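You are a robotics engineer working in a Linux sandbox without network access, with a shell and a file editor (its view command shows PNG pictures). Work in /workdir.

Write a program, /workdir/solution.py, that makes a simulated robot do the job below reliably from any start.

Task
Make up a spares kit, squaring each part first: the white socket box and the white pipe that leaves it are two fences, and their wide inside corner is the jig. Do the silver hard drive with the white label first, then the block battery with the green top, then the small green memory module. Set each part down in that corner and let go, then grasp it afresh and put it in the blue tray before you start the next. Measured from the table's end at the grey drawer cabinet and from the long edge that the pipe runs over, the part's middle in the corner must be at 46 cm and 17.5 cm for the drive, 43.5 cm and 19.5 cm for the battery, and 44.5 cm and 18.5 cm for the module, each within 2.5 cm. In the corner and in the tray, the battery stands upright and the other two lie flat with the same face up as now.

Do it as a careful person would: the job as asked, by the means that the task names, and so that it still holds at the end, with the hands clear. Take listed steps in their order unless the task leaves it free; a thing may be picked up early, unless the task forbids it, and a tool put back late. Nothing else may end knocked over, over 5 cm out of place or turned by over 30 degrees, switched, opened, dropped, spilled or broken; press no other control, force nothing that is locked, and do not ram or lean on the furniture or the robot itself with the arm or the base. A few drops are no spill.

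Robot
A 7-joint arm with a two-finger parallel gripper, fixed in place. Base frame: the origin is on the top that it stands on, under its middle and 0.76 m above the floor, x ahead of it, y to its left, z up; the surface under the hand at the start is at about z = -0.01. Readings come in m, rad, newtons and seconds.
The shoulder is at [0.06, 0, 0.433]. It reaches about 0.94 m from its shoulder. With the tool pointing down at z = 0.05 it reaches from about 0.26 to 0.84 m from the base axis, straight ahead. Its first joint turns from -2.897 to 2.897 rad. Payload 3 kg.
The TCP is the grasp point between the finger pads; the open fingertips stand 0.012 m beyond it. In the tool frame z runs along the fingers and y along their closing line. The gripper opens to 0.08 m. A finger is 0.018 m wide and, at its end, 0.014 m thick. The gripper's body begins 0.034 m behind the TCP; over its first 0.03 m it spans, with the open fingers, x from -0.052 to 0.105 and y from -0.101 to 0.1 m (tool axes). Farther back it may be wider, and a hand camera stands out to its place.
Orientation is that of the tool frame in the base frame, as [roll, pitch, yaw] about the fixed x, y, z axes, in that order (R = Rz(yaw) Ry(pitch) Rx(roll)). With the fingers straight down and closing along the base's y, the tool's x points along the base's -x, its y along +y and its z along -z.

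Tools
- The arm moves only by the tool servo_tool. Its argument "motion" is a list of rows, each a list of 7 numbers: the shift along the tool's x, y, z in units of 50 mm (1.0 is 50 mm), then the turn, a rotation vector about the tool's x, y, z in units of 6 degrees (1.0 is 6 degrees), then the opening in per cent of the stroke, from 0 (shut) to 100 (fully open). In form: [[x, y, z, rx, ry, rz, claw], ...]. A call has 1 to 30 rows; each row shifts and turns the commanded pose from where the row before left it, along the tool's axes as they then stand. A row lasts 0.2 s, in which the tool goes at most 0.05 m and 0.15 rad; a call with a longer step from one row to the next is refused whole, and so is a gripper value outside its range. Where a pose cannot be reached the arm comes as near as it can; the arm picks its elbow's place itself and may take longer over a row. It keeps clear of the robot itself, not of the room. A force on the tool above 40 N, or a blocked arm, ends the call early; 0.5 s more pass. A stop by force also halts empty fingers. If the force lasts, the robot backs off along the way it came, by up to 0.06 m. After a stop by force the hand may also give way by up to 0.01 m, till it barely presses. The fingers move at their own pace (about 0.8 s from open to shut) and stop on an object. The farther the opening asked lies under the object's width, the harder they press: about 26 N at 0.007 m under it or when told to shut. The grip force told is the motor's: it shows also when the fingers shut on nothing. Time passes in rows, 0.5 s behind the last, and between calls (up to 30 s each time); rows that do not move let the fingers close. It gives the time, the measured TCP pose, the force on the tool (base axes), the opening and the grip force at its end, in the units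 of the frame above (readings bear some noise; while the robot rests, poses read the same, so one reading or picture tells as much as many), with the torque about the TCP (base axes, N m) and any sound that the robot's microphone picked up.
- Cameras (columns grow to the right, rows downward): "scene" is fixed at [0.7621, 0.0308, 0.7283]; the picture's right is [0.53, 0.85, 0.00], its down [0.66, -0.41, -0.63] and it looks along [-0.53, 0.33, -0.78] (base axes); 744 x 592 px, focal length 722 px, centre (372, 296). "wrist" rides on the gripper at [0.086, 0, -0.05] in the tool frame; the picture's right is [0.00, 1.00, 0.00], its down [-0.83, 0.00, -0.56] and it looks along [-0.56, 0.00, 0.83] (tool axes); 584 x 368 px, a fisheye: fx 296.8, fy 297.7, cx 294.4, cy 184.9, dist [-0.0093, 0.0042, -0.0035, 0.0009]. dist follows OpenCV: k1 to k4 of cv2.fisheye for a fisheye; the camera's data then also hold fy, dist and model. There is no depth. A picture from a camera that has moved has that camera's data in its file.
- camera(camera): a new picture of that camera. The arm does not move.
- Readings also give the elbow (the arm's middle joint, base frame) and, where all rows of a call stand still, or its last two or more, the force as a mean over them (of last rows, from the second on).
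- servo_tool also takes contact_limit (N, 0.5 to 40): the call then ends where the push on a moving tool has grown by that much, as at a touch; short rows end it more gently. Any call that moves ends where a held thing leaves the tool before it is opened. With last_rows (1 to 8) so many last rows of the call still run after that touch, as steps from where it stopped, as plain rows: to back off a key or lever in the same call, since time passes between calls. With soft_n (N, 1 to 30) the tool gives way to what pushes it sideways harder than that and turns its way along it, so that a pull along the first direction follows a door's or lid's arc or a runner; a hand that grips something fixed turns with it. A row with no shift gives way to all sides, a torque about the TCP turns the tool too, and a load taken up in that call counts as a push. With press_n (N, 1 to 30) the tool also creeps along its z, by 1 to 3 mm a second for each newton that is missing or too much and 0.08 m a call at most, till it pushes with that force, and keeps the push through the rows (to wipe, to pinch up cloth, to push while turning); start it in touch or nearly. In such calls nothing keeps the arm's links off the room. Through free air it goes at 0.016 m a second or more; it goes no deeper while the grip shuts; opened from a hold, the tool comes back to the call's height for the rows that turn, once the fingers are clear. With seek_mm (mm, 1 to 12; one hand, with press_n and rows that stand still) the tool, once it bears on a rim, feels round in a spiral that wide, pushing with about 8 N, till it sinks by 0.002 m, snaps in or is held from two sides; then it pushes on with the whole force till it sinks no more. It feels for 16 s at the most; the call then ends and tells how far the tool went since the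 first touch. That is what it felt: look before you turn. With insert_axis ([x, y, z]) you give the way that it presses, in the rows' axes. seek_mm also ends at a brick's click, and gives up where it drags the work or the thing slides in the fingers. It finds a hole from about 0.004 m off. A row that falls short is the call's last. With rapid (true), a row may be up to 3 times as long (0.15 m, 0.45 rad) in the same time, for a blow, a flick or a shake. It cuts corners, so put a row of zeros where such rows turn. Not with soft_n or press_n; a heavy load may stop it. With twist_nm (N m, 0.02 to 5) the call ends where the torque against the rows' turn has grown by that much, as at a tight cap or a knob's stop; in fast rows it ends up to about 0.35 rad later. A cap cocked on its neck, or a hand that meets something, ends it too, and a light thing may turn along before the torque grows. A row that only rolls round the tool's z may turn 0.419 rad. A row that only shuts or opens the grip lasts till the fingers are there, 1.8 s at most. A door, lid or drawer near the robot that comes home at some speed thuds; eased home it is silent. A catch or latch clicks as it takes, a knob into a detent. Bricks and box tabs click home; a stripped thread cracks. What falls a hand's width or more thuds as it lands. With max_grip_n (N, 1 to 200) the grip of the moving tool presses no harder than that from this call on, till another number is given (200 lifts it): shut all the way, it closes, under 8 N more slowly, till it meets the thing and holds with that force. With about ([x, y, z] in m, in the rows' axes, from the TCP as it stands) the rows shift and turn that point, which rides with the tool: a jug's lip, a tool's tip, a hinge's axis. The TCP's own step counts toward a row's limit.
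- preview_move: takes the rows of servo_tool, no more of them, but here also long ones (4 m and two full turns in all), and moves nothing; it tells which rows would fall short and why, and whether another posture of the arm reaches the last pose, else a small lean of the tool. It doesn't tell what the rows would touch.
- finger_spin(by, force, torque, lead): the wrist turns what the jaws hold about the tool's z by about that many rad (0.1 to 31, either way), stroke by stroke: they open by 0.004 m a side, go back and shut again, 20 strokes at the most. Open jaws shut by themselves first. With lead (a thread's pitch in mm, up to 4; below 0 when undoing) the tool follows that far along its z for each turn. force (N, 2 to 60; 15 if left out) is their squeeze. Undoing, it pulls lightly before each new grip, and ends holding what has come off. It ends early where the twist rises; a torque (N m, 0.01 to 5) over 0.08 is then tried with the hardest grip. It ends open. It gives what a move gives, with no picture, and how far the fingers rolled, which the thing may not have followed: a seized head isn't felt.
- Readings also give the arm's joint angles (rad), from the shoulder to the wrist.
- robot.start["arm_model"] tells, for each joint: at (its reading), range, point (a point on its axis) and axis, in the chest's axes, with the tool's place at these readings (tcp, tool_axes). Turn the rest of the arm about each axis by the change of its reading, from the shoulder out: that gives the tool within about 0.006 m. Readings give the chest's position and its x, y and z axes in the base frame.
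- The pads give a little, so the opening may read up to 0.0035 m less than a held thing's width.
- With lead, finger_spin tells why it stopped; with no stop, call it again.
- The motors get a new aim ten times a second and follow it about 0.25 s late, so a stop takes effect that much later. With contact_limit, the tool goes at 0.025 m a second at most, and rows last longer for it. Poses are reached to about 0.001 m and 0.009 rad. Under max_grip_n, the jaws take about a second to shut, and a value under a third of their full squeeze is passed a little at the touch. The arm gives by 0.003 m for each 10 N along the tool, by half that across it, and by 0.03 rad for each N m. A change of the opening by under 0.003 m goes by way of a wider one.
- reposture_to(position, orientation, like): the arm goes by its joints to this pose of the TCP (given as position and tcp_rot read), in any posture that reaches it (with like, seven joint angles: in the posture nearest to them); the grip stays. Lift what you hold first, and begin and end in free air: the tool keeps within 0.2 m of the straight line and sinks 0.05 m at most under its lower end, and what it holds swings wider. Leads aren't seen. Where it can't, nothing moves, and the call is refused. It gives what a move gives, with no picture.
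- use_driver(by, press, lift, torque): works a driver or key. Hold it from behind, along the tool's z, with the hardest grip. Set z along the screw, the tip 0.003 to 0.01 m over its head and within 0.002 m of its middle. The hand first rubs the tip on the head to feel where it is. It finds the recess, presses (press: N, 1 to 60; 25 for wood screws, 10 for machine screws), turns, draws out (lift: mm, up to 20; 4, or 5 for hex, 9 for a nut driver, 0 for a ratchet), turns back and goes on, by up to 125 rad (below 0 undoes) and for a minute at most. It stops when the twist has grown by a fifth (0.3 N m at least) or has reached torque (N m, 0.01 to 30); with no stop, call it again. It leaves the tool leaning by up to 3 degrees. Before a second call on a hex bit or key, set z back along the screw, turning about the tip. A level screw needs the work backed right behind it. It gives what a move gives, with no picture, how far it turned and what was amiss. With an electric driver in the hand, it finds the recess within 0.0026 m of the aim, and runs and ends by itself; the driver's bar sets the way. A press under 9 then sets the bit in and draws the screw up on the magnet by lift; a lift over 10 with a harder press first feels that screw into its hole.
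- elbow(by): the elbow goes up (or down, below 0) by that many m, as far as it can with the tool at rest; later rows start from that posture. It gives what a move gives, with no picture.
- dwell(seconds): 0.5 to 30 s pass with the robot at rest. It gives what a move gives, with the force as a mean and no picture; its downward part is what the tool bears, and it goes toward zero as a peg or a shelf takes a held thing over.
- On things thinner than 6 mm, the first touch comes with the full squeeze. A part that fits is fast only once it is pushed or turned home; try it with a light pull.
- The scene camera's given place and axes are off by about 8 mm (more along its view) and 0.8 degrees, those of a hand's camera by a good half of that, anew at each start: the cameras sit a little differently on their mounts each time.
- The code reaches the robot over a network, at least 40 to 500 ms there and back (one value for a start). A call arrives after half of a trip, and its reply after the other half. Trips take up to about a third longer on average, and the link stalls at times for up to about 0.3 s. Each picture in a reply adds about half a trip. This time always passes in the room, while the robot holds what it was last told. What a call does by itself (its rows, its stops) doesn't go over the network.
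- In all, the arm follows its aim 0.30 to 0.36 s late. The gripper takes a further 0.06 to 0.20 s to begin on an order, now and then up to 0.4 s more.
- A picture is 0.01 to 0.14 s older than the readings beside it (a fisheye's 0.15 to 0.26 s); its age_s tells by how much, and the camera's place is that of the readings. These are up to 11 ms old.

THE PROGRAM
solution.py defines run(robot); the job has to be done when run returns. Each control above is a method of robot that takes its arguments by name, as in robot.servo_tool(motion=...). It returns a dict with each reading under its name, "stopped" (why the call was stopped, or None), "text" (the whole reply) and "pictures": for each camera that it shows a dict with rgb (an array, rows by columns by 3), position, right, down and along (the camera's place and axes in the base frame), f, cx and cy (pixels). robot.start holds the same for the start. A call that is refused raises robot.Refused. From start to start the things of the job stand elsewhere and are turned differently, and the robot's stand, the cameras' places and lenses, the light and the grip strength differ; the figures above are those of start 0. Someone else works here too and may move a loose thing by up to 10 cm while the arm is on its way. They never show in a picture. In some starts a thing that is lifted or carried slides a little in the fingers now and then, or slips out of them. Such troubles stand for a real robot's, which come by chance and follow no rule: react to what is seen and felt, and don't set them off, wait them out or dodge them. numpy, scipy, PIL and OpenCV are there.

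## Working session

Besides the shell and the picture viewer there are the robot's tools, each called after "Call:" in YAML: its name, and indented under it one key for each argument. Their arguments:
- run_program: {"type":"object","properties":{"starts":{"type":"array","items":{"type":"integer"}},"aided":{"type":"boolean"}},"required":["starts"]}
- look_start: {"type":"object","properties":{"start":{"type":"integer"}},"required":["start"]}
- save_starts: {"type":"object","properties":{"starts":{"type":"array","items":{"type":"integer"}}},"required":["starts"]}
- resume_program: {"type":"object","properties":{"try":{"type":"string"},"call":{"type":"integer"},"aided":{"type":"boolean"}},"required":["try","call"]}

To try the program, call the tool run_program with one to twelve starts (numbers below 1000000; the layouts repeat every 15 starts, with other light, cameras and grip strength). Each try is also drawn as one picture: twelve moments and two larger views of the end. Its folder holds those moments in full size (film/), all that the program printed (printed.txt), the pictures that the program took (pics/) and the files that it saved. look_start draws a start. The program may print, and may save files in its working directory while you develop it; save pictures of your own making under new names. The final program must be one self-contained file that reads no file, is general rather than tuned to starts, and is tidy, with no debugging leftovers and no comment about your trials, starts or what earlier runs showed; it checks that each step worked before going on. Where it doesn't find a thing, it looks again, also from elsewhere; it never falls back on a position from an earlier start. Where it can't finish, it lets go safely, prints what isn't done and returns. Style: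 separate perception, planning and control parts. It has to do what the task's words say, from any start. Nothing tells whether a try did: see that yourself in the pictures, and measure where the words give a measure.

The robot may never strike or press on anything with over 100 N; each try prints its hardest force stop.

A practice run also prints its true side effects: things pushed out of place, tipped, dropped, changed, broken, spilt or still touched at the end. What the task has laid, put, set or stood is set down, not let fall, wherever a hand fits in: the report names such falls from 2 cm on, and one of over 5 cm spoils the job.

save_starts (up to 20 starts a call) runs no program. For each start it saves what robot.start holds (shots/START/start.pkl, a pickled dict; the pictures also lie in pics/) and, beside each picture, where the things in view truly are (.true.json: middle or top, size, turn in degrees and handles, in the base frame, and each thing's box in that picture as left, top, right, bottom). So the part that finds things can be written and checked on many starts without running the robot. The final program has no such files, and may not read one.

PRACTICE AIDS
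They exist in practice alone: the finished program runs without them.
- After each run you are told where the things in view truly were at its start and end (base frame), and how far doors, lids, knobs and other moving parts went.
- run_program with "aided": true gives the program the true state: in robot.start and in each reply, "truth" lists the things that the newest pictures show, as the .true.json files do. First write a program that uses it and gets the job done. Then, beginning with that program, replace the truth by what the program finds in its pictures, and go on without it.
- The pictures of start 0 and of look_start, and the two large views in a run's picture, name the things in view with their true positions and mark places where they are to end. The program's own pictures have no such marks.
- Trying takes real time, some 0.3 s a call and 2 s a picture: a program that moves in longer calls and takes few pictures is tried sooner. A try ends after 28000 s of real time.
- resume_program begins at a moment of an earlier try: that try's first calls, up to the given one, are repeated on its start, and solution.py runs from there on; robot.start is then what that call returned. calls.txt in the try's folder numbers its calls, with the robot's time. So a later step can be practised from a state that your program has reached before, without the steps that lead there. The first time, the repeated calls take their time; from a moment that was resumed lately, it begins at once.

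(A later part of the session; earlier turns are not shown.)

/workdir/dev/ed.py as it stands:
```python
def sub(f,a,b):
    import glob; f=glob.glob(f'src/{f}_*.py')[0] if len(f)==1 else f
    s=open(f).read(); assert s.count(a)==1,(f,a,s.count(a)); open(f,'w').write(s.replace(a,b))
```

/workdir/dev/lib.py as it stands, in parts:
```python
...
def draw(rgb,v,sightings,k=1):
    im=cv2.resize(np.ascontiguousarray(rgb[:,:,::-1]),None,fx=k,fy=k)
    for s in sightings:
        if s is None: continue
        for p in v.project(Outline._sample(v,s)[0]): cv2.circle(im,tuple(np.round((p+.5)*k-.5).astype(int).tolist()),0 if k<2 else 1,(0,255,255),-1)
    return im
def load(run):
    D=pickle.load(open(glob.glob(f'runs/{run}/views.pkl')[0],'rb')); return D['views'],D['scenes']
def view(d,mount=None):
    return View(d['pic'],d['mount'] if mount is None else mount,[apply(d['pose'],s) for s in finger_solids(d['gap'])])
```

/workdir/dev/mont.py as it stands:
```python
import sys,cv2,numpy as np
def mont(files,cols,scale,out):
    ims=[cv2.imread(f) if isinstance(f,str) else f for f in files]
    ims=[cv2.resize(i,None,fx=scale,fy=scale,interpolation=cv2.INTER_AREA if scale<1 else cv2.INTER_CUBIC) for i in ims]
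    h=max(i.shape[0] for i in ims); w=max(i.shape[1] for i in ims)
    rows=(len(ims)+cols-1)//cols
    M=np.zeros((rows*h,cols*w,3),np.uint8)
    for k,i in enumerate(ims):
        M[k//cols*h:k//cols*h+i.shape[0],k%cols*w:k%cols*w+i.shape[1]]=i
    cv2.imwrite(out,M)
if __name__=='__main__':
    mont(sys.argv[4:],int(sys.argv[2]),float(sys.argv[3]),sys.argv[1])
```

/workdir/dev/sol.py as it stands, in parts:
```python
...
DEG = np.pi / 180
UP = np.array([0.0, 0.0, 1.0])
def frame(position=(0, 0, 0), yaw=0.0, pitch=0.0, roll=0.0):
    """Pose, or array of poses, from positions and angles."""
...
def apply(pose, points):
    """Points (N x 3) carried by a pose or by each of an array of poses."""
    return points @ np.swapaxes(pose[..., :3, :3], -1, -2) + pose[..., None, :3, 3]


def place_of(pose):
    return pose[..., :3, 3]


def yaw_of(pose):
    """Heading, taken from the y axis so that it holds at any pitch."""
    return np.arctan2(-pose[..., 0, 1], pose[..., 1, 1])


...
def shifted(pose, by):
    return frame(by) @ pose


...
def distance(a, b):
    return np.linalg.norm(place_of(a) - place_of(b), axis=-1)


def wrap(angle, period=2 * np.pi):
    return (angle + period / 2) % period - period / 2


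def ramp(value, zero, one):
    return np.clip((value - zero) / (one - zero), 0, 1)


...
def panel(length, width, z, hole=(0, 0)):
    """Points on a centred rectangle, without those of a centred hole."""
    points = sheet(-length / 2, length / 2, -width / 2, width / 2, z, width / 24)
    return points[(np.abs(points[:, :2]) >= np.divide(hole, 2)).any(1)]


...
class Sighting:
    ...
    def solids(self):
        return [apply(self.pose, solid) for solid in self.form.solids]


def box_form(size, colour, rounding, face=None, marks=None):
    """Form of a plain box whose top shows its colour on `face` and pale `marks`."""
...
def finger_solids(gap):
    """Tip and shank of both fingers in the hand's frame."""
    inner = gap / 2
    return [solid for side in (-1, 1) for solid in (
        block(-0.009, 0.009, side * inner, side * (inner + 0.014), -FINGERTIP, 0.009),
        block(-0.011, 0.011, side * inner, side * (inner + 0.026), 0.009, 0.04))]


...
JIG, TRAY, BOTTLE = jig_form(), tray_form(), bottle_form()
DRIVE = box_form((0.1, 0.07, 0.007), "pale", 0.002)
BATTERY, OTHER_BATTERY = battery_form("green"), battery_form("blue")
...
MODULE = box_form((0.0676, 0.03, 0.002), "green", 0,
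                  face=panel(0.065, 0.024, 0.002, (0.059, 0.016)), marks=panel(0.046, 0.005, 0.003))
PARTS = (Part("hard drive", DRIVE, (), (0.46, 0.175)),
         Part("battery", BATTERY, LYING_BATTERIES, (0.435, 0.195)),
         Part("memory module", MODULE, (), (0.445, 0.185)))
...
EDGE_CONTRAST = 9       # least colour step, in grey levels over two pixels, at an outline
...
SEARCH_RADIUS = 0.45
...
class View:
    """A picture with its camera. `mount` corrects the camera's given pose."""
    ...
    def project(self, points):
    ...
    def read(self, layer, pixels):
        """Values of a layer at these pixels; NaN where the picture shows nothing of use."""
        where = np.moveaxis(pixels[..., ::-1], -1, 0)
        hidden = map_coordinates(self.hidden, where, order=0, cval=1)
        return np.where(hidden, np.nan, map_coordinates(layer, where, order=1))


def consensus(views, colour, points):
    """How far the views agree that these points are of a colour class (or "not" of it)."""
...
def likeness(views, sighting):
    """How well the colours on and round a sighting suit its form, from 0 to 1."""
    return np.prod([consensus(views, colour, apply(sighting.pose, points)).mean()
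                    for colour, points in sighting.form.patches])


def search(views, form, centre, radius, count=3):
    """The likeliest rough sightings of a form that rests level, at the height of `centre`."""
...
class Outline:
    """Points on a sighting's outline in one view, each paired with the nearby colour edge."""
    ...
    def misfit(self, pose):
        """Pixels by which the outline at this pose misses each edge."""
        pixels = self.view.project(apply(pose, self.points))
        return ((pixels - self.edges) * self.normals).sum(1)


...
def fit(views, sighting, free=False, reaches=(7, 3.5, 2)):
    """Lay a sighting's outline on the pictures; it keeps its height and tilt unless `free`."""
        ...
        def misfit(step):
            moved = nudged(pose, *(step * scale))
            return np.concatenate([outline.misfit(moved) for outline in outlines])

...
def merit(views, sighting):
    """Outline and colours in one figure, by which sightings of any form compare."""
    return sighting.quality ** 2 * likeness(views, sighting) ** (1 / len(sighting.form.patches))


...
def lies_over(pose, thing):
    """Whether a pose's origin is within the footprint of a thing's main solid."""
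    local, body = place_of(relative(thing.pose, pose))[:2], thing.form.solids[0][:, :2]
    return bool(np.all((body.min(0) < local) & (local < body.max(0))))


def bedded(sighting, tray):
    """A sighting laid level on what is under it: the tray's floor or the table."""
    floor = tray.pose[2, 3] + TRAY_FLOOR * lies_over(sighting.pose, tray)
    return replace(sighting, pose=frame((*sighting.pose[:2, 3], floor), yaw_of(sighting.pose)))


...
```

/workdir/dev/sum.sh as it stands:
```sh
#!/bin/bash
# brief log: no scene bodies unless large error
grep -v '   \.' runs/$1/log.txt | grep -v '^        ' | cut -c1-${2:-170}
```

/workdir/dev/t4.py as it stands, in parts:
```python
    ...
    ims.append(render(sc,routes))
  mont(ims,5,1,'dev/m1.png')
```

```bash
cd /workdir && dev/sum.sh 007_start2
```

```text
[30 c18] CAL [-16.3  -3.3   1.6] [ -4.4  57.3 -84.4] 0.0
[30 c18] SCENE pic6 
[62 c30] CAL [-0.6 -3.4  1.9] [-3.2  2.1 -5. ] 0.0001
[62 c30] SCENE pic9 
[108 c55] SCENE pic14 
[108 c55] PLAN w0.07 b0.007 off0 p0 c1.1 -> [0.0866 0.5785 0.0001] tilt 0
[117 c59] LOOK pic14 drive7 [0.278 0.376 0.   ] y8 t0 q0.80 err [-0.3 -0.8] -0d tilt 0 m0.58 moved 0.7
[156 c77] LOOK pic15 drive7 [0.087 0.578 0.   ] y90 t0 q0.71 err [ 1.  -0.6] 0d tilt 0 m0.41 moved 0.4
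[156 c77] INJIG hard drive True [  4. -14.] [  5. -14.]
[156 c77] PLAN w0.07 b0.007 off-0 p0 c1.8 -> [0.3058 0.1946 0.0031] tilt 0
[164 c82] LOOK pic16 drive7 [0.087 0.578 0.   ] y90 t0 q0.70 err [ 1.  -0.8] 0d tilt 0 m0.41 moved 0.2
[196 c97] LOOK pic17 tray18 [0.312 0.193 0.   ] y3 t0 q0.32 err [42.2  3.6] -0d tilt 0 m0.05 moved 42.4
[196 c97] SETBACK in work the tray is not where it was
[280 c135] SCENE pic23 
[280 c135] PLAN w0.07 b0.007 off0 p0 c2.2 -> [0.0866 0.5785 0.0001] tilt 0
[290 c141] LOOK pic23 drive7 [0.088 0.579 0.   ] y90 t0 q0.73 err [ 1.  -0.2] 0d tilt 0 m0.44 moved 0.7
[321 c153] LOOK pic24 drive7 [0.087 0.577 0.   ] y90 t0 q0.69 err [ 0.2 -0.5] -0d tilt 0 m0.40 moved 2.1
[321 c153] INJIG hard drive True [  3. -12.] [  4. -12.]
[321 c153] PLAN w0.07 b0.007 off0 p0 c1.8 -> [0.3019 0.1898 0.0031] tilt 0
[327 c157] LOOK pic25 drive7 [0.087 0.577 0.   ] y90 t0 q0.69 err [ 0.4 -0.4] -0d tilt 0 m0.39 moved 0.2
[360 c172] LOOK pic26 tray18 [0.311 0.192 0.   ] y3 t0 q0.25 err [40.7  3.5] -0d tilt 0 m0.03 moved 40.9
[360 c172] SETBACK in work the tray is not where it was
[444 c210] SCENE pic32 
[444 c210] PLAN w0.07 b0.007 off12 p0 c2.4 -> [0.0866 0.5785 0.0001] tilt 0
[455 c216] LOOK pic32 drive7 [0.088 0.577 0.   ] y90 t0 q0.73 err [ 0.5 -0.2] -0d tilt 0 m0.44 moved 0.5
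[463 c219] SETBACK in work the fingers met something on the way down
[509 c245] SCENE pic38 
[509 c245] PLAN w0.07 b0.007 off0 p0 c1.0 -> [0.0866 0.5785 0.0001] tilt 0
[520 c249] LOOK pic38 drive7 [0.051 0.646 0.   ] y93 t0 q0.74 err [-0.2 -0.2] 0d tilt 0 m0.50 moved 0.9
[560 c265] LOOK pic39 drive7 [0.087 0.577 0.   ] y-90 t0 q0.71 err [ 0.3 -1. ] -0d tilt 0 m0.41 moved 1.6
[560 c265] INJIG hard drive True [  3. -13.] [  4. -13.]
[560 c265] PLAN w0.07 b0.007 off0 p0 c1.8 -> [0.3018 0.1884 0.0031] tilt 0
[565 c269] LOOK pic40 drive7 [0.088 0.577 0.   ] y-91 t0 q0.71 err [ 0.8 -1. ] -1d tilt 0 m0.41 moved 0.5
[594 c284] LOOK pic41 tray18 [0.27  0.187 0.   ] y3 t0 q0.66 err [-0.3 -1.9] -0d tilt 0 m0.21 moved 0.5
[649 c315] SCENE pic47 
[649 c315] PLAN w0.017 b0.033 off0 p0 c0.4 -> [0.1136 0.5504 0.0001] tilt 0
[659 c320] LOOK pic47 battery45 [0.37  0.495 0.   ] y1 t0 q0.79 err [-0.5 -0.8] 1d tilt 0 m0.49 moved 0.9
[709 c339] LOOK pic48 battery45 [0.114 0.547 0.   ] y-90 t0 q0.65 err [-0.2 -2. ] -0d tilt 0 m0.37 moved 3.5
[709 c339] INJIG battery True [ 2. -3.] [ 2. -5.]
[709 c339] PLAN w0.017 b0.025 off-0 p0 c3.8 -> [0.3326 0.1402 0.0031] tilt 0
[716 c344] LOOK pic49 battery45 [0.114 0.547 0.   ] y-91 t0 q0.69 err [-0.  -1.6] -1d tilt 0 m0.41 moved 0.5
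[748 c359] LOOK pic50 tray18 [0.27  0.189 0.   ] y3 t0 q0.75 err [-0.4  0.1] -0d tilt 0 m0.29 moved 0.6
[800 c387] SCENE pic56 
[800 c387] PLAN w0.03 b0.002 off8 p0 c2.6 -> [0.1016 0.5665 0.0001] tilt 0
[812 c392] LOOK pic56 module2 [0.495 0.403 0.   ] y78 t0 q0.87 err [0.1 0.6] -0d tilt 0 m0.66 moved 1.0
[855 c412] LOOK pic57 module2 [0.102 0.567 0.   ] y-90 t0 q0.90 err [ 0.  -1.2] 1d tilt 0 m0.68 moved 0.5
[855 c412] INJIG memory module True [  4. -12.] [  4. -14.]
[855 c412] PLAN w0.03 b0.002 off-2 p8 c5.4 -> [0.2148 0.1744 0.0031] tilt 8
[860 c416] LOOK pic58 module2 [0.102 0.567 0.   ] y-91 t0 q0.83 err [-0.  -1.4] 0d tilt 0 m0.59 moved 0.2
[889 c431] LOOK pic59 tray18 [0.272 0.189 0.   ] y3 t0 q0.55 err [2.4 0.4] -0d tilt 0 m0.15 moved 2.3
[939 c458] SCENE pic65 
[939 c458] ASTRAY pic65 None
[939 c458] SETBACK in work the memory module is not in sight
[988 c483] SCENE pic70 
[988 c483] ASTRAY pic70 None
[988 c483] SETBACK in work the memory module is not in sight
[1043 c511] SCENE pic75 
```

```bash
cd /workdir && dev/sum.sh 007_start3 150 | grep -v SCENE; grep -n 'c21[5-9]\]\|c22[0-2]\]' runs/007_start2/log.txt | cut -c1-200
```

```text
[27 c18] CAL [19.2  0.1  1.3] [  1.7 -67.7  99.3] 0.0
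[56 c30] CAL [ 0.1 -0.4  1.2] [ 2.6  0.8 -1.2] 0.0002
[101 c57] PLAN w0.07 b0.007 off0 p0 c1.8 -> [0.1859 0.4793 0.0002] tilt 0
[113 c61] LOOK pic14 drive7 [0.442 0.311 0.   ] y8 t0 q0.71 err [0.1 0.6] -0d tilt 0 m0.46 moved 0.4
[123 c65] STOP stopped in row 1: the force on the tool passed its limit at 40 N (the readings are from after the stop); the commanded pose is now the 
[154 c79] LOOK pic15 drive7 [0.187 0.478 0.   ] y-90 t0 q0.70 err [-0.1  0.5] -0d tilt 0 m0.39 moved 1.2
[154 c79] INJIG hard drive True [  3. -13.] [  3. -13.]
[154 c79] PLAN w0.07 b0.007 off0 p0 c1.9 -> [0.4304 0.1218 0.0032] tilt 0
[159 c83] LOOK pic16 drive7 [0.187 0.478 0.   ] y-90 t0 q0.70 err [-0.3  0.2] 0d tilt 0 m0.39 moved 0.3
[175 c88] STOP stopped in row 4: the held thing left the tool; the commanded pose is now the measured one
[175 c88] SETBACK in work stopped in row 4: the held thing left the tool; the commanded pose is now the measured one
[214 c111] PLAN w0.07 b0.007 off0 p0 c1.9 -> [0.1859 0.4793 0.0002] tilt 0
[224 c117] LOOK pic22 drive7 [0.186 0.478 0.   ] y90 t0 q0.76 err [-0.4 -0. ] -0d tilt 0 m0.46 moved 1.2
[240 c123] STOP stopped in row 1: the held thing left the tool; the commanded pose is now the measured one
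[240 c123] SETBACK in work stopped in row 1: the held thing left the tool; the commanded pose is now the measured one
[282 c148] PLAN w0.07 b0.007 off-0 p0 c2.3 -> [0.1859 0.4793 0.0002] tilt 0
[293 c154] LOOK pic28 drive7 [0.187 0.478 0.   ] y89 t0 q0.71 err [ 0.3 -0. ] -1d tilt 0 m0.40 moved 0.6
[322 c167] LOOK pic29 drive7 [0.186 0.48  0.   ] y90 t0 q0.61 err [0.2 0.1] -0d tilt 0 m0.30 moved 0.9
[322 c167] INJIG hard drive True [  4. -15.] [  4. -15.]
[322 c167] PLAN w0.07 b0.007 off0 p0 c1.9 -> [0.4306 0.1203 0.0032] tilt 0
[328 c171] LOOK pic30 drive7 [0.186 0.48  0.   ] y90 t0 q0.78 err [-0.  -0.2] 0d tilt 0 m0.48 moved 0.4
[354 c185] LOOK pic31 tray18 [0.397 0.121 0.   ] y3 t0 q0.62 err [-1.9  1.4] -0d tilt 0 m0.21 moved 3.2
[398 c211] PLAN w0.017 b0.033 off-0 p0 c0.0 -> [0.2129 0.4512 0.0002] tilt 0
[410 c216] LOOK pic37 battery45 [0.5   0.381 0.   ] y39 t0 q0.84 err [0.5 0.6] -2d tilt 0 m0.56 moved 0.7
[457 c235] LOOK pic38 battery45 [0.212 0.448 0.   ] y90 t0 q0.67 err [ 0.1 -1. ] -0d tilt 0 m0.39 moved 3.3
[457 c235] INJIG battery True [ 3. -3.] [ 3. -4.]
[457 c235] PLAN w0.017 b0.033 off0 p0 c0.3 -> [0.3406 0.1577 0.0032] tilt 0
[463 c240] LOOK pic39 battery45 [0.212 0.448 0.   ] y89 t0 q0.67 err [ 0.  -1.2] -1d tilt 0 m0.39 moved 0.2
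[489 c251] STOP the held thing left the tool; the commanded pose is now the measured one
[489 c251] SETBACK in work the held thing left the tool; the commanded pose is now the measured one
[526 c275] PLAN w0.017 b0.033 off0 p0 c2.0 -> [0.2129 0.4512 0.0002] tilt 0
[536 c279] LOOK pic45 battery45 [0.328 0.328 0.   ] y89 t0 q0.84 err [0.  1.2] -1d tilt 0 m0.57 moved 0.5
[581 c297] LOOK pic46 battery45 [0.212 0.449 0.   ] y90 t0 q0.69 err [-0.5 -1.3] -0d tilt 0 m0.42 moved 2.6
[581 c297] INJIG battery True [ 2. -3.] [ 2. -5.]
[581 c297] PLAN w0.017 b0.033 off-0 p0 c0.3 -> [0.3443 0.1581 0.0032] tilt 0
[586 c301] LOOK pic47 battery45 [0.213 0.449 0.   ] y90 t0 q0.71 err [-0.5 -1.2] -0d tilt 0 m0.43 moved 0.1
[615 c315] LOOK pic48 tray18 [0.399 0.119 0.   ] y3 t0 q0.74 err [ 0.2 -0.8] -0d tilt 0 m0.33 moved 1.8
[664 c342] PLAN w0.03 b0.002 off0 p0 c1.3 -> [0.2009 0.4672 0.0002] tilt 0
[675 c347] LOOK pic54 module2 [0.603 0.315 0.   ] y78 t0 q0.85 err [-0.5  0.9] -0d tilt 0 m0.62 moved 0.7
[716 c366] LOOK pic55 module2 [0.201 0.468 0.   ] y-90 t0 q0.86 err [ 0.3 -0. ] -0d tilt 0 m0.64 moved 0.9
[716 c366] INJIG memory module True [  4. -13.] [  4. -13.]
[716 c366] PLAN w0.03 b0.002 off8 p0 c2.7 -> [0.3477 0.0941 0.0032] tilt 0
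[720 c370] LOOK pic56 module2 [0.201 0.468 0.   ] y-90 t0 q0.94 err [0.1 0.2] -0d tilt 0 m0.76 moved 0.3
[749 c385] LOOK pic57 tray18 [0.397 0.122 0.   ] y3 t0 q0.75 err [-2.2  2.4] 0d tilt 0 m0.32 moved 2.3
268:[455 c215]    . dwell 0  [0.0881, 0.5896, 0.072] F [-0.7, 0.4, -0.3] gap 0.0791 q [ 1.46  0.77  0.06  1.98 -0.1   0.39 -3.12] 
269:[455 c216] LOOK pic32 drive7 [0.088 0.577 0.   ] y90 t0 q0.73 err [ 0.5 -0.2] -0d tilt 0 m0.44 moved 0.5
270:[457 c217]    . servo_tool 1  [0.0875, 0.5884, 0.072] F [0.0, -0.3, 0.3] gap 0.0791 q [ 1.46  0.77  0.06  1.98 -0.1   0.39 -3.11] 
271:[460 c218]    . servo_tool 12 3 [0.0884, 0.589, 0.0286] F [-0.7, 0.0, -0.2] gap 0.0791 q [ 1.47  0.88  0.04  1.92 -0.1   0.34 -3.12] 
272:[463 c219]    . servo_tool 20 3 [0.0874, 0.5888, 0.0192] F [-0.3, 0.4, 0.9] gap 0.0791 q [ 1.47  0.91  0.04  1.91 -0.1   0.33 -3.11] stopped in row 11: the force on the tool changed by as much 
273:[463 c219] SETBACK in work the fingers met something on the way down
274:[467 c220]    . servo_tool 13 20 [0.0868, 0.5891, 0.0791] F [0.2, -0.1, 1.7] gap 0.0791 q [ 1.45  0.75  0.07  1.99 -0.12  0.4  -3.1 ] 
275:[468 c221]    . servo_tool 3  [0.0868, 0.5891, 0.0791] F [-1.0, 0.2, -0.4] gap 0.0791 q [ 1.45  0.75  0.07  1.99 -0.12  0.4  -3.1 ] 
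276:[468 c221]    . route [ 79. 195. 310.]
277:[473 c222]    . reposture_to 0  [0.0847, 0.5569, 0.1945] F [-0.6, -0.8, 0.4] gap 0.0791 q [ 1.54  0.41 -0.01  2.2   0.01  0.53 -0.83] 
```

```bash
cd /workdir && cat > dev/show.py <<'E'
# show.py run i j k ... : pictures with true outlines
from lib import *
D,S=load(sys.argv[1]); ims=[]
for i in map(int,sys.argv[2:]):
    d=D[i]; im=np.ascontiguousarray(d['pic']['rgb'][:,:,::-1]); im=cv2.resize(im,(584,368)); cv2.putText(im,str(i),(5,20),0,.6,(0,255,255),2); ims.append(im)
mont(ims,3 if len(ims)>4 else 2,1,'dev/m1.png')
E
python3 dev/show.py 007_start2 17 60 61 62 63 64 && cp dev/m1.png dev/m2.png && python3 dev/show.py 007_start1 47 48 49 50 51 53 && echo ok
```

```text
ok
```

View /workdir/dev/m2.png

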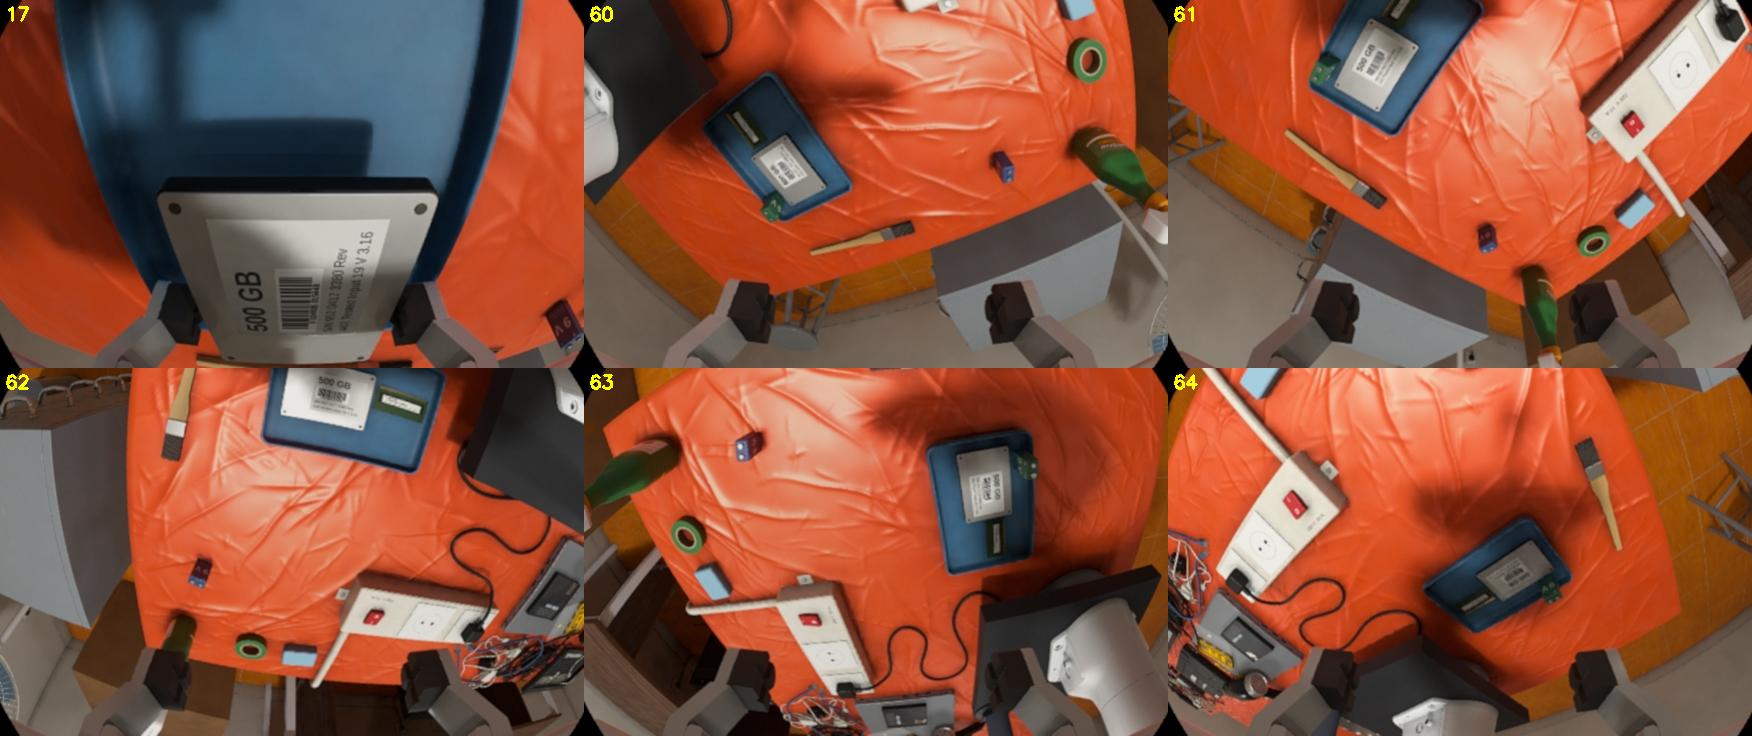

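View /workdir/dev/m1.png

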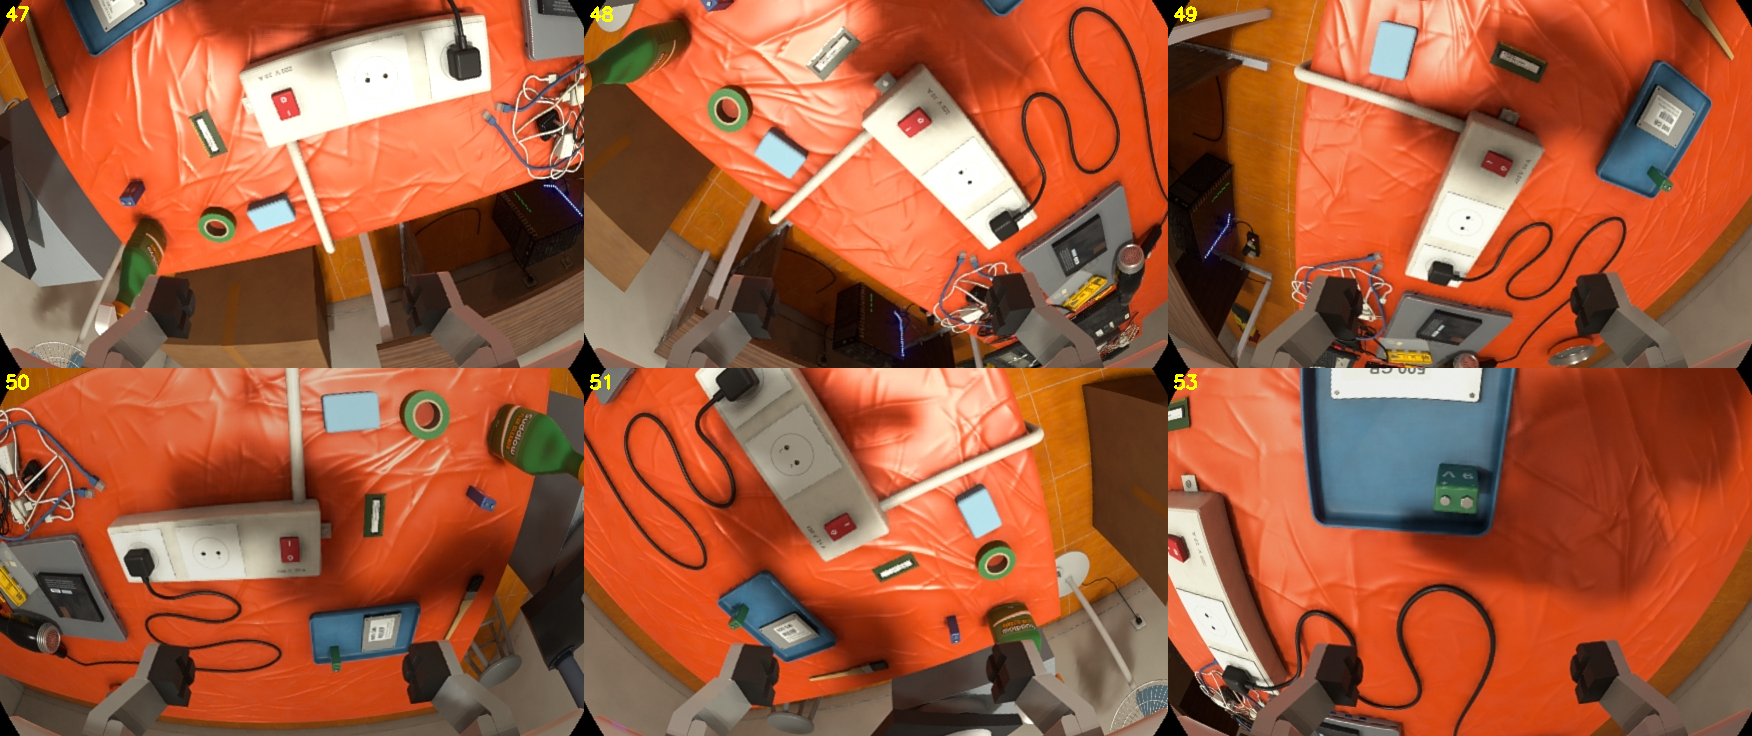

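```bash
cd /workdir && grep 'c6[1-8]\]\|c8[4-9]\]\|c11[7-9]\]\|c12[0-4]\]' runs/007_start3/log.txt | cut -c1-190
```

```text
[113 c61] LOOK pic14 drive7 [0.442 0.311 0.   ] y8 t0 q0.71 err [0.1 0.6] -0d tilt 0 m0.46 moved 0.4
[114 c62]    . servo_tool 1  [0.4415, 0.3115, 0.0723] F [-0.1, -0.3, 0.1] gap 0.0801 q [ 0.69  0.62 -0.    2.33  0.    0.19  0.54] 
[118 c63]    . servo_tool 12 3 [0.4424, 0.3102, 0.028] F [-0.3, 0.4, -0.1] gap 0.0801 q [0.68 0.76 0.   2.27 0.   0.12 0.54] 
[122 c64]    . servo_tool 19 3 [0.4427, 0.3096, 0.0123] F [0.5, -0.4, 0.2] gap 0.0801 q [ 0.69  0.8  -0.    2.24  0.01  0.09  0.54] stopped in row 18: the force on the tool changed by as muc
[123 c65]    . servo_tool 3  [0.4414, 0.3094, 0.0128] F [-0.1, -0.1, -0.6] gap 0.0749 q [0.68 0.8  0.   2.25 0.01 0.09 0.54] stopped in row 1: the force on the tool passed its limit at 
[123 c65] STOP stopped in row 1: the force on the tool passed its limit at 40 N (the readings are from after the stop); the commanded pose is now the measured one
[123 c65]    . route [29. 29. 29. 68. 68. 68. 68.]
[127 c66]    . servo_tool 2  [0.4415, 0.3095, 0.0283] F [-0.6, -0.8, -1.3] gap 0.069 q [ 0.7   0.75 -0.01  2.27  0.01  0.12  0.55] 
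[129 c67]    . reposture_to 0  [0.4121, 0.351, 0.0289] F [-0.2, 0.2, -1.9] gap 0.069 q [ 0.77  0.76  0.01  2.26 -0.03  0.12 -0.08] 
[131 c68]    . reposture_to 0  [0.3831, 0.3925, 0.0292] F [0.6, 0.2, -0.6] gap 0.069 q [ 0.87  0.77  0.01  2.22 -0.03  0.16 -0.75] 
[161 c84]    . servo_tool 1  [0.1867, 0.4789, 0.073] F [-0.6, 0.2, -0.8] gap 0.079 q [ 1.2   0.63  0.08  2.31 -0.21  0.21 -3.25] 
[164 c85]    . servo_tool 12 3 [0.1863, 0.4778, 0.0265] F [0.8, -0.2, 0.3] gap 0.079 q [ 1.25  0.76  0.03  2.26 -0.21  0.13 -3.24] 
[169 c86]    . servo_tool 18 3 [0.1863, 0.4776, 0.0124] F [0.5, -1.1, 0.8] gap 0.079 q [ 1.25  0.8   0.03  2.23 -0.22  0.11 -3.24] stopped in row 18: the force on the tool changed by as much
[171 c87]    . servo_tool 3  [0.1861, 0.4776, 0.0125] F [1.1, 0.3, 0.9] gap 0.0692 q [ 1.25  0.8   0.03  2.23 -0.22  0.11 -3.23] 
[171 c87]    . route [68. 69. 69. 70. 69. 47. 47. 47. 47.]
[175 c88]    . servo_tool 4  [0.1861, 0.4777, 0.0688] F [0.1, -0.6, -0.3] gap 0.0 q [ 1.19  0.64  0.08  2.32 -0.23  0.19 -3.23] stopped in row 4: the held thing left the tool; the commande
[175 c88] STOP stopped in row 4: the held thing left the tool; the commanded pose is now the measured one
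[175 c88] SETBACK in work stopped in row 4: the held thing left the tool; the commanded pose is now the measured one
[178 c89]    . servo_tool 13 20 [0.1859, 0.4771, 0.1276] F [-0.5, 0.5, 0.1] gap 0.0 q [ 1.13  0.47  0.15  2.38 -0.22  0.3  -3.24] 
[224 c117] LOOK pic22 drive7 [0.186 0.478 0.   ] y90 t0 q0.76 err [-0.4 -0. ] -0d tilt 0 m0.46 moved 1.2
[226 c118]    . servo_tool 1  [0.1847, 0.4789, 0.0723] F [0.4, -0.4, -0.2] gap 0.0795 q [ 1.26  0.63  0.04  2.32 -0.1   0.2  -3.32] 
[229 c119]    . servo_tool 12 3 [0.1863, 0.478, 0.0286] F [-0.3, -0.3, 0.1] gap 0.0795 q [ 1.27  0.76  0.02  2.26 -0.13  0.12 -3.3 ] 
[234 c120]    . servo_tool 20 3 [0.1864, 0.4764, 0.0126] F [0.5, 0.2, 0.5] gap 0.0797 q [ 1.26  0.8   0.02  2.24 -0.14  0.11 -3.28] stopped in row 19: the force on the tool changed by as muc
[236 c121]    . servo_tool 3  [0.1873, 0.4769, 0.0126] F [0.1, 0.6, -0.1] gap 0.0691 q [ 1.26  0.8   0.02  2.23 -0.14  0.11 -3.29] 
[236 c121]    . route [68. 68.]
[239 c122]    . servo_tool 4  [0.187, 0.4771, 0.0682] F [-0.7, 0.4, 0.5] gap 0.0691 q [ 1.24  0.64  0.05  2.31 -0.16  0.2  -3.27] 
[240 c123]    . servo_tool 1  [0.1863, 0.4782, 0.0682] F [-0.4, -0.9, 0.1] gap 0.0 q [ 1.23  0.64  0.05  2.31 -0.17  0.19 -3.28] stopped in row 1: the held thing left the tool; the commande
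[240 c123] STOP stopped in row 1: the held thing left the tool; the commanded pose is now the measured one
[240 c123] SETBACK in work stopped in row 1: the held thing left the tool; the commanded pose is now the measured one
[243 c124]    . servo_tool 12 20 [0.1866, 0.4776, 0.1275] F [-0.2, -0.5, -0.3] gap 0.0 q [ 1.18  0.47  0.11  2.38 -0.16  0.3  -3.28] 
```

```bash
cd /workdir && cat >> dev/lib.py <<'E'
def true_parts(ds,sc=None):
    """true sightings (level) of the three parts from the newest truths in ds"""
    out={}
    for d in ds:
        for t in d['truth']:
            if 'centre' not in t or 'foot_top_z' not in t: continue
            P=frame((*t['centre'][:2],t['foot_top_z'][0]),t['yaw']*DEG); n=t['name']
            if n=='spare hard drive': out[0]=(P,t['tilt'])
            if n=='spare memory module': out[2]=(P@frame(yaw=np.pi/2),t['tilt'])
            if n=='block battery':
                blue=abs(wrap(t['yaw']*DEG-yaw_of(sc['jig'])-np.pi+15*DEG))<1.6*DEG
                out[3 if blue else 1]=(P,t['tilt'])
    return out
E
cat > dev/t9.py <<'E'
from lib import *
for run in sys.argv[1:]:
    D,S=load(run)
    for s in S[2:]:
        ds=D[s['n']-5:s['n']]; V=[view(d) for d in ds]; tp=true_parts(ds,s); tray=Sighting(TRAY,s['tray']); o=[]
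        c=(place_of(s['jig'])+place_of(s['tray']))/2
        for k in (1,2):
            if k not in tp: continue
            F=PARTS[k].form; T=Sighting(F,tp[k][0])
            if not lies_over(T.pose,tray): continue
            f=fit(V,bedded(T,tray)); G=search(V,F,c,SEARCH_RADIUS,5)
            o.append(f"{k}{'+' if k in s['parts'] else '-'} e{distance(f.pose,T.pose)*1000:.1f} q{f.quality:.2f} m{merit(V,f):.2f} {np.round([consensus(V,c_,apply(f.pose,p)).mean() for c_,p in F.patches],2)} G{[int(distance(g.pose,T.pose)*1000) for g in G]}")
        if o: print(run[-2:],s['n'],*o,sep=' | ')
E
python3 dev/t9.py 006_start0 007_start{1,2,3,4} 2>&1 | tail -30
```

```text
t0 | 37 | 1+ e1.2 q0.71 m0.31 [0.82 0.84 0.36] G[4, 421, 408, 434, 417]
t0 | 46 | 1+ e1.1 q0.70 m0.35 [0.81 0.82 0.56] G[4, 516, 520, 423, 480] | 2+ e1.2 q0.65 m0.35 [0.63 0.98 0.9 ] G[3, 22, 20]
t1 | 38 | 1+ e1.3 q0.78 m0.40 [0.8  0.79 0.44] G[4, 439, 480, 586, 482]
t1 | 44 | 1+ e1.3 q0.81 m0.41 [0.83 0.8  0.38] G[4, 480, 444, 623, 631]
t1 | 52 | 1- e1.1 q0.83 m0.28 [0.56 0.83 0.15] G[550, 549, 484, 549, 549]
t1 | 62 | 1- e0.9 q0.81 m0.28 [0.58 0.83 0.16] G[544, 543, 482, 515, 544]
t1 | 72 | 1- e1.2 q0.79 m0.27 [0.56 0.83 0.19] G[546, 545, 484, 546, 509]
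t1 | 82 | 1- e1.0 q0.80 m0.26 [0.56 0.83 0.14] G[548, 545, 545, 546, 480]
t1 | 92 | 1- e1.0 q0.81 m0.28 [0.55 0.83 0.17] G[548, 547, 484, 548, 525]
t2 | 56 | 1+ e1.1 q0.53 m0.18 [0.52 0.75 0.69] G[4, 511, 294, 482, 407]
t2 | 65 | 1+ e1.0 q0.59 m0.22 [0.59 0.76 0.56] G[4, 664, 488, 507, 476] | 2- e0.9 q0.39 m0.13 [0.7  0.98 0.96] G[4, 22]
t2 | 70 | 1+ e1.1 q0.59 m0.24 [0.55 0.79 0.7 ] G[4, 480, 492, 12, 511] | 2- e1.1 q0.42 m0.15 [0.7  0.98 0.94] G[4, 22]
t2 | 75 | 1+ e1.4 q0.70 m0.23 [0.44 0.64 0.35] G[117, 669, 108, 131, 3] | 2+ e1.5 q0.99 m0.85 [0.77 0.96 0.87] G[5, 22]
t3 | 54 | 1+ e1.4 q0.68 m0.37 [0.84 0.86 0.67] G[4, 413, 334, 424, 13]
t3 | 63 | 1+ e1.3 q0.60 m0.30 [0.93 0.84 0.71] G[3, 13] | 2+ e1.4 q0.68 m0.40 [0.76 0.94 0.92] G[4, 21, 23]
t4 | 32 | 1+ e1.1 q0.88 m0.47 [0.77 0.8  0.36] G[4, 539, 497, 552, 472]
t4 | 41 | 1+ e1.0 q0.81 m0.43 [0.82 0.83 0.41] G[4, 538, 493, 567, 580] | 2+ e1.3 q0.82 m0.62 [0.88 0.98 0.92] G[3, 21, 21]
```

```bash
cd /workdir && cat > dev/t10.py <<'E'
from lib import *
ims=[]
for run,n,k in (('007_start2',65,2),('007_start2',56,1),('007_start3',63,1),('007_start1',57,1)):
    D,S=load(run); s=[s for s in S if s['n']<=n][-1]
    ds=D[n-5:n]; V=[view(d) for d in ds]; tp=true_parts(ds,s); tray=Sighting(TRAY,s['tray'])
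    f=fit(V,bedded(Sighting(PARTS[k].form,tp[k][0]),tray))
    for d,v in zip(ds,V):
        o=Outline(v,f,3); m=o.misfit(f.pose); print(o.visible,len(m),np.percentile(m,[10,25,50,75,90]).round(1) if len(m) else '',end=' | ')
        K=5 if n!=57 else 3; c=np.clip((v.project(place_of(f.pose)+f.form.size[2]/2*UP)*K).astype(int),130,[584*K-130,368*K-130])
        ims.append(draw(d['pic']['rgb'],v,[f],K)[c[1]-130:c[1]+130,c[0]-130:c[0]+130])
    print()
mont(ims,5,1,'dev/m1.png')
E
python3 dev/t10.py
```

```text
51 24 [-1.6 -1.1 -0.3  0.   0.2] | 28 11 [-0.9 -0.8 -0.5  1.3  2.7] | 59 59 [-1.6 -1.1 -0.3  0.   0.2] | 44 19 [-0.   0.   0.1  0.2  0.4] | 40 9 [-2.4 -1.9 -1.8 -0.2 -0. ] | 
30 25 [-0.3 -0.1  0.2  0.5  1.9] | 31 16 [-0.5 -0.2 -0.   0.1  0.1] | 0 0  | 33 15 [-0.5 -0.3 -0.2 -0.1 -0. ] | 30 18 [-0.1  0.2  0.2  0.4  0.5] | 
30 21 [-0.6 -0.3 -0.1  0.9  1.2] | 30 22 [-0.4 -0.3 -0.1  0.   0.1] | 29 16 [-0.7 -0.4 -0.3 -0.2  0.4] | 32 23 [-0.7 -0.4 -0.3 -0.1  0.7] | 30 15 [-0.8 -0.6 -0.3 -0.2 -0. ] | 
60 32 [-0.   0.1  0.4  0.5  0.6] | 60 40 [-0.7 -0.6 -0.3  0.1  0.2] | 57 37 [-1.2 -0.4 -0.2  0.   0.8] | 60 41 [-0.3 -0.2 -0.   0.2  0.4] | 59 36 [-0.2 -0.   0.2  0.4  0.5] | 
```

View /workdir/dev/m1.png

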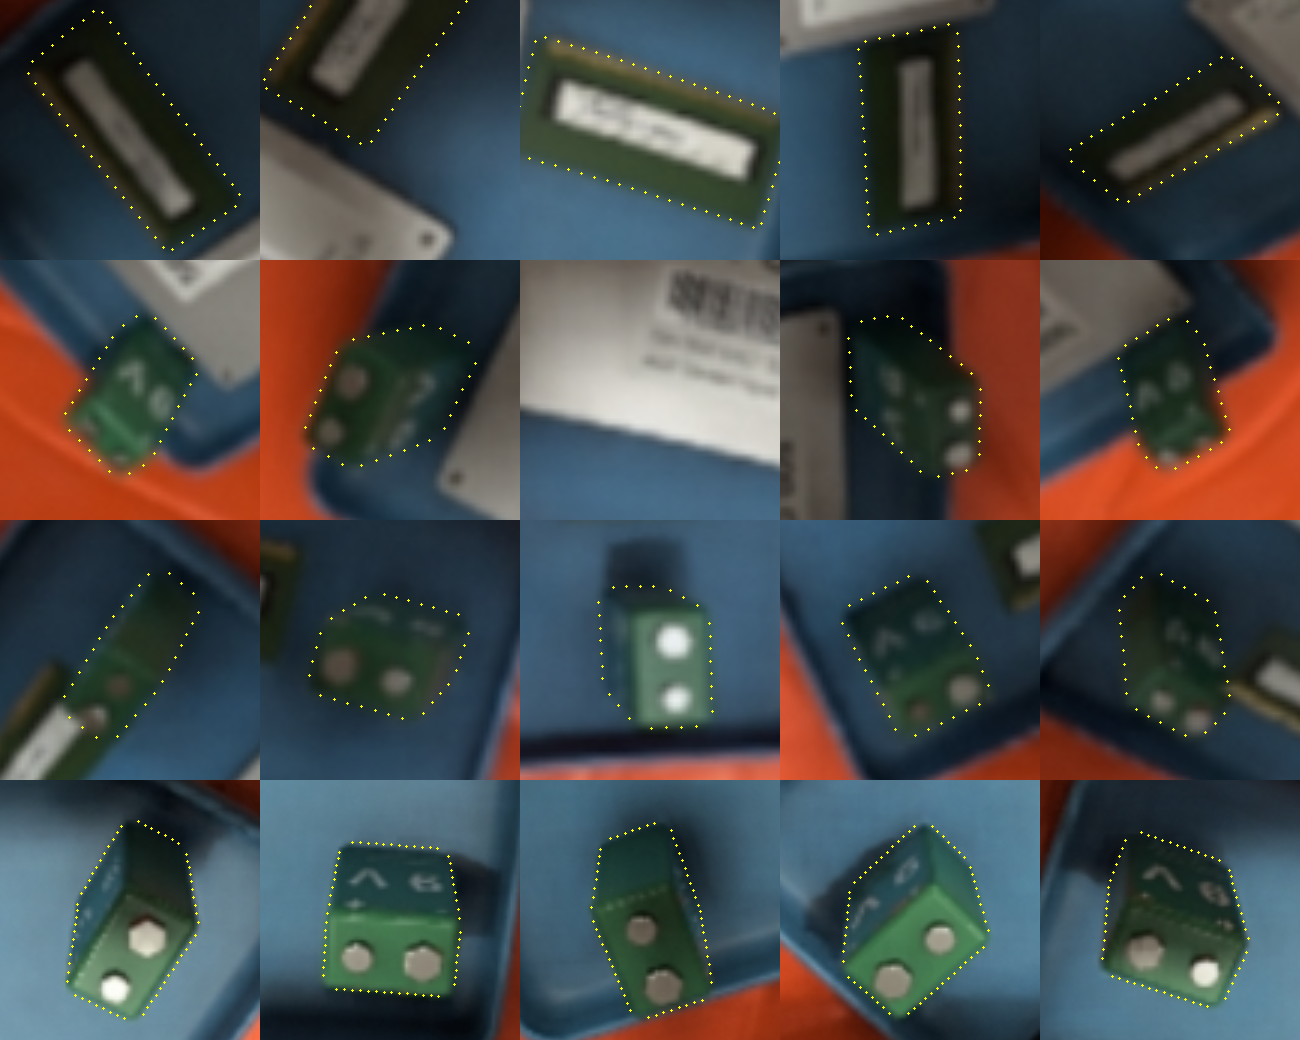

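```bash
cd /workdir && cp -r src src_v1 && python3 - <<'E'
import sys; sys.path.insert(0,'dev')
from ed import sub
sub('b','''EDGE_CONTRAST = 9       # least colour step, in grey levels over two pixels, at an outline
''','')
sub('b','''    """Soft colour classes (0 to 1), and per class a signal that drops at its outline."""
''','''    """Soft colour classes (0 to 1), and per class a signal that drops at its outline.

    The "least step" is the drop over two pixels that makes an edge; it is less in the shade.
    """
''')
sub('b','''"pale edge": least - most}''','''"pale edge": least - most,
            "least step": 3 + 6 * ramp(cv2.blur(most, (5, 5)), 30, 150)}''')
sub('b','''        matched = visible & (at > EDGE_CONTRAST) & (at >= np.maximum(before, after))
''','''        least = view.read(view.layers["least step"], pixels)
        matched = visible & (at > least) & (at >= np.maximum(before, after))
''')
sub('a','''    return replace(box_form((0.2, 0.14, 0.018), "blue", 0.012),
''','''    rim = panel(0.19, 0.13, 0.018, (0.165, 0.105))
    return replace(box_form((0.2, 0.14, 0.018), "blue", 0.012, face=rim),
''')
E
python3 dev/t9.py 006_start0 007_start{1,2,3,4} 2>&1 | cut -c1-150 | tail -30
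cat > dev/t11.py <<'E'
# tray check from the held view
from lib import *
import re
rng=np.random.default_rng(0)
for run in sys.argv[1:]:
    D,S=load(run)
    for i in map(int,re.findall(r'(?:LOOK|TRAY) pic(\d+) tray',open(f'runs/{run}/log.txt').read())):
        d=D[i]; s=[s for s in S if s['n']<=i][-1]; g=d['gap']
        F=DRIVE if g>.06 else MODULE if g>.025 else BATTERY
        held=apply(frame((0,0,-.024 if F is BATTERY else -.012)),F.solids[0])
        v=[View(d['pic'],d['mount'],[apply(d['pose'],x) for x in (*finger_solids(g),held)])]
        o=[]
        for r in (0,.01,.02,.04,.08):
            L=[likeness(v,Sighting(TRAY,shifted(s['tray'],(r*np.cos(a),r*np.sin(a),0)))) for a in np.arange(24)*15*DEG]
            o.append(f"{np.median(L):.2f}/{np.mean(np.array(L)>.7):.2f}")
        print(run,i,F.size[1],*o)
E
python3 dev/t11.py 006_start0 007_start{1,2,3,4}
```

```text
t0 | 37 | 1+ e1.2 q0.78 m0.38 [0.82 0.84 0.36] G[4, 421, 408, 434, 417]
t0 | 46 | 1+ e1.3 q0.80 m0.46 [0.8  0.82 0.56] G[4, 516, 520, 423, 480] | 2+ e1.0 q0.70 m0.41 [0.63 0.98 0.9 ] G[3, 22, 20]
t1 | 38 | 1+ e1.2 q0.88 m0.51 [0.8  0.79 0.44] G[4, 439, 480, 586, 482]
t1 | 44 | 1+ e1.2 q0.90 m0.51 [0.82 0.8  0.37] G[4, 480, 444, 623, 631]
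t1 | 52 | 1- e1.1 q0.83 m0.28 [0.55 0.83 0.14] G[550, 549, 484, 549, 549]
t1 | 62 | 1- e0.9 q0.81 m0.28 [0.58 0.83 0.16] G[544, 543, 482, 515, 544]
t1 | 72 | 1- e1.2 q0.82 m0.29 [0.56 0.83 0.17] G[546, 545, 484, 546, 509]
t1 | 82 | 1- e1.0 q0.82 m0.27 [0.56 0.83 0.13] G[548, 545, 545, 546, 480]
t1 | 92 | 1- e1.0 q0.81 m0.28 [0.55 0.83 0.17] G[548, 547, 484, 548, 525]
t2 | 56 | 1+ e1.1 q0.78 m0.39 [0.52 0.75 0.69] G[4, 511, 294, 482, 407]
t2 | 65 | 1+ e0.9 q0.81 m0.41 [0.58 0.76 0.56] G[4, 664, 488, 507, 476] | 2- e0.9 q0.56 m0.27 [0.7  0.98 0.96] G[4, 22]
t2 | 70 | 1+ e1.1 q0.78 m0.41 [0.55 0.79 0.7 ] G[4, 480, 492, 12, 511] | 2- e1.0 q0.66 m0.38 [0.7  0.98 0.93] G[4, 22]
t2 | 75 | 1+ e1.5 q0.83 m0.30 [0.43 0.64 0.28] G[117, 669, 108, 131, 3] | 2+ e1.5 q1.00 m0.86 [0.77 0.96 0.87] G[5, 22]
t3 | 54 | 1+ e1.4 q0.93 m0.67 [0.84 0.86 0.67] G[4, 413, 334, 424, 13]
t3 | 63 | 1+ e1.2 q0.85 m0.59 [0.93 0.84 0.72] G[3, 13] | 2+ e1.4 q0.74 m0.48 [0.76 0.94 0.92] G[4, 21, 23]
t4 | 32 | 1+ e1.1 q0.93 m0.53 [0.76 0.8  0.36] G[4, 539, 497, 552, 472]
t4 | 41 | 1+ e1.1 q0.94 m0.58 [0.82 0.83 0.4 ] G[4, 538, 493, 567, 580] | 2+ e1.3 q0.83 m0.64 [0.88 0.98 0.92] G[3, 21, 21]
006_start0 17 0.07 0.38/0.00 0.32/0.00 0.23/0.00 0.16/0.00 0.13/0.00
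006_start0 31 0.017 0.36/0.00 0.32/0.00 0.25/0.00 0.17/0.00 0.15/0.00
006_start0 40 0.03 0.32/0.00 0.29/0.00 0.23/0.00 0.15/0.00 0.13/0.00
007_start1 23 0.07 0.38/0.00 0.31/0.00 0.23/0.00 0.15/0.00 0.14/0.00
007_start1 32 0.017 0.36/0.00 0.31/0.00 0.25/0.00 0.17/0.00 0.15/0.00
007_start2 17 0.07 0.24/0.00 0.21/0.00 0.17/0.00 0.13/0.00 0.13/0.00
007_start2 26 0.07 0.24/0.00 0.21/0.00 0.16/0.00 0.13/0.00 0.13/0.00
007_start2 41 0.07 0.31/0.00 0.26/0.00 0.18/0.00 0.13/0.00 0.12/0.00
007_start2 50 0.017 0.36/0.00 0.32/0.00 0.24/0.00 0.14/0.00 0.13/0.00
007_start2 59 0.03 0.29/0.00 0.26/0.00 0.21/0.00 0.14/0.00 0.13/0.00
007_start3 31 0.07 0.36/0.00 0.29/0.00 0.22/0.00 0.16/0.00 0.13/0.00
007_start3 48 0.017 0.40/0.00 0.34/0.00 0.28/0.00 0.17/0.00 0.15/0.00
007_start3 57 0.03 0.45/0.00 0.39/0.00 0.28/0.00 0.15/0.00 0.14/0.00
007_start4 17 0.07 0.33/0.00 0.29/0.00 0.20/0.00 0.15/0.00 0.13/0.00
007_start4 26 0.017 0.33/0.00 0.29/0.00 0.24/0.00 0.17/0.00 0.15/0.00
007_start4 35 0.03 0.34/0.00 0.30/0.00 0.23/0.00 0.15/0.00 0.13/0.00
```

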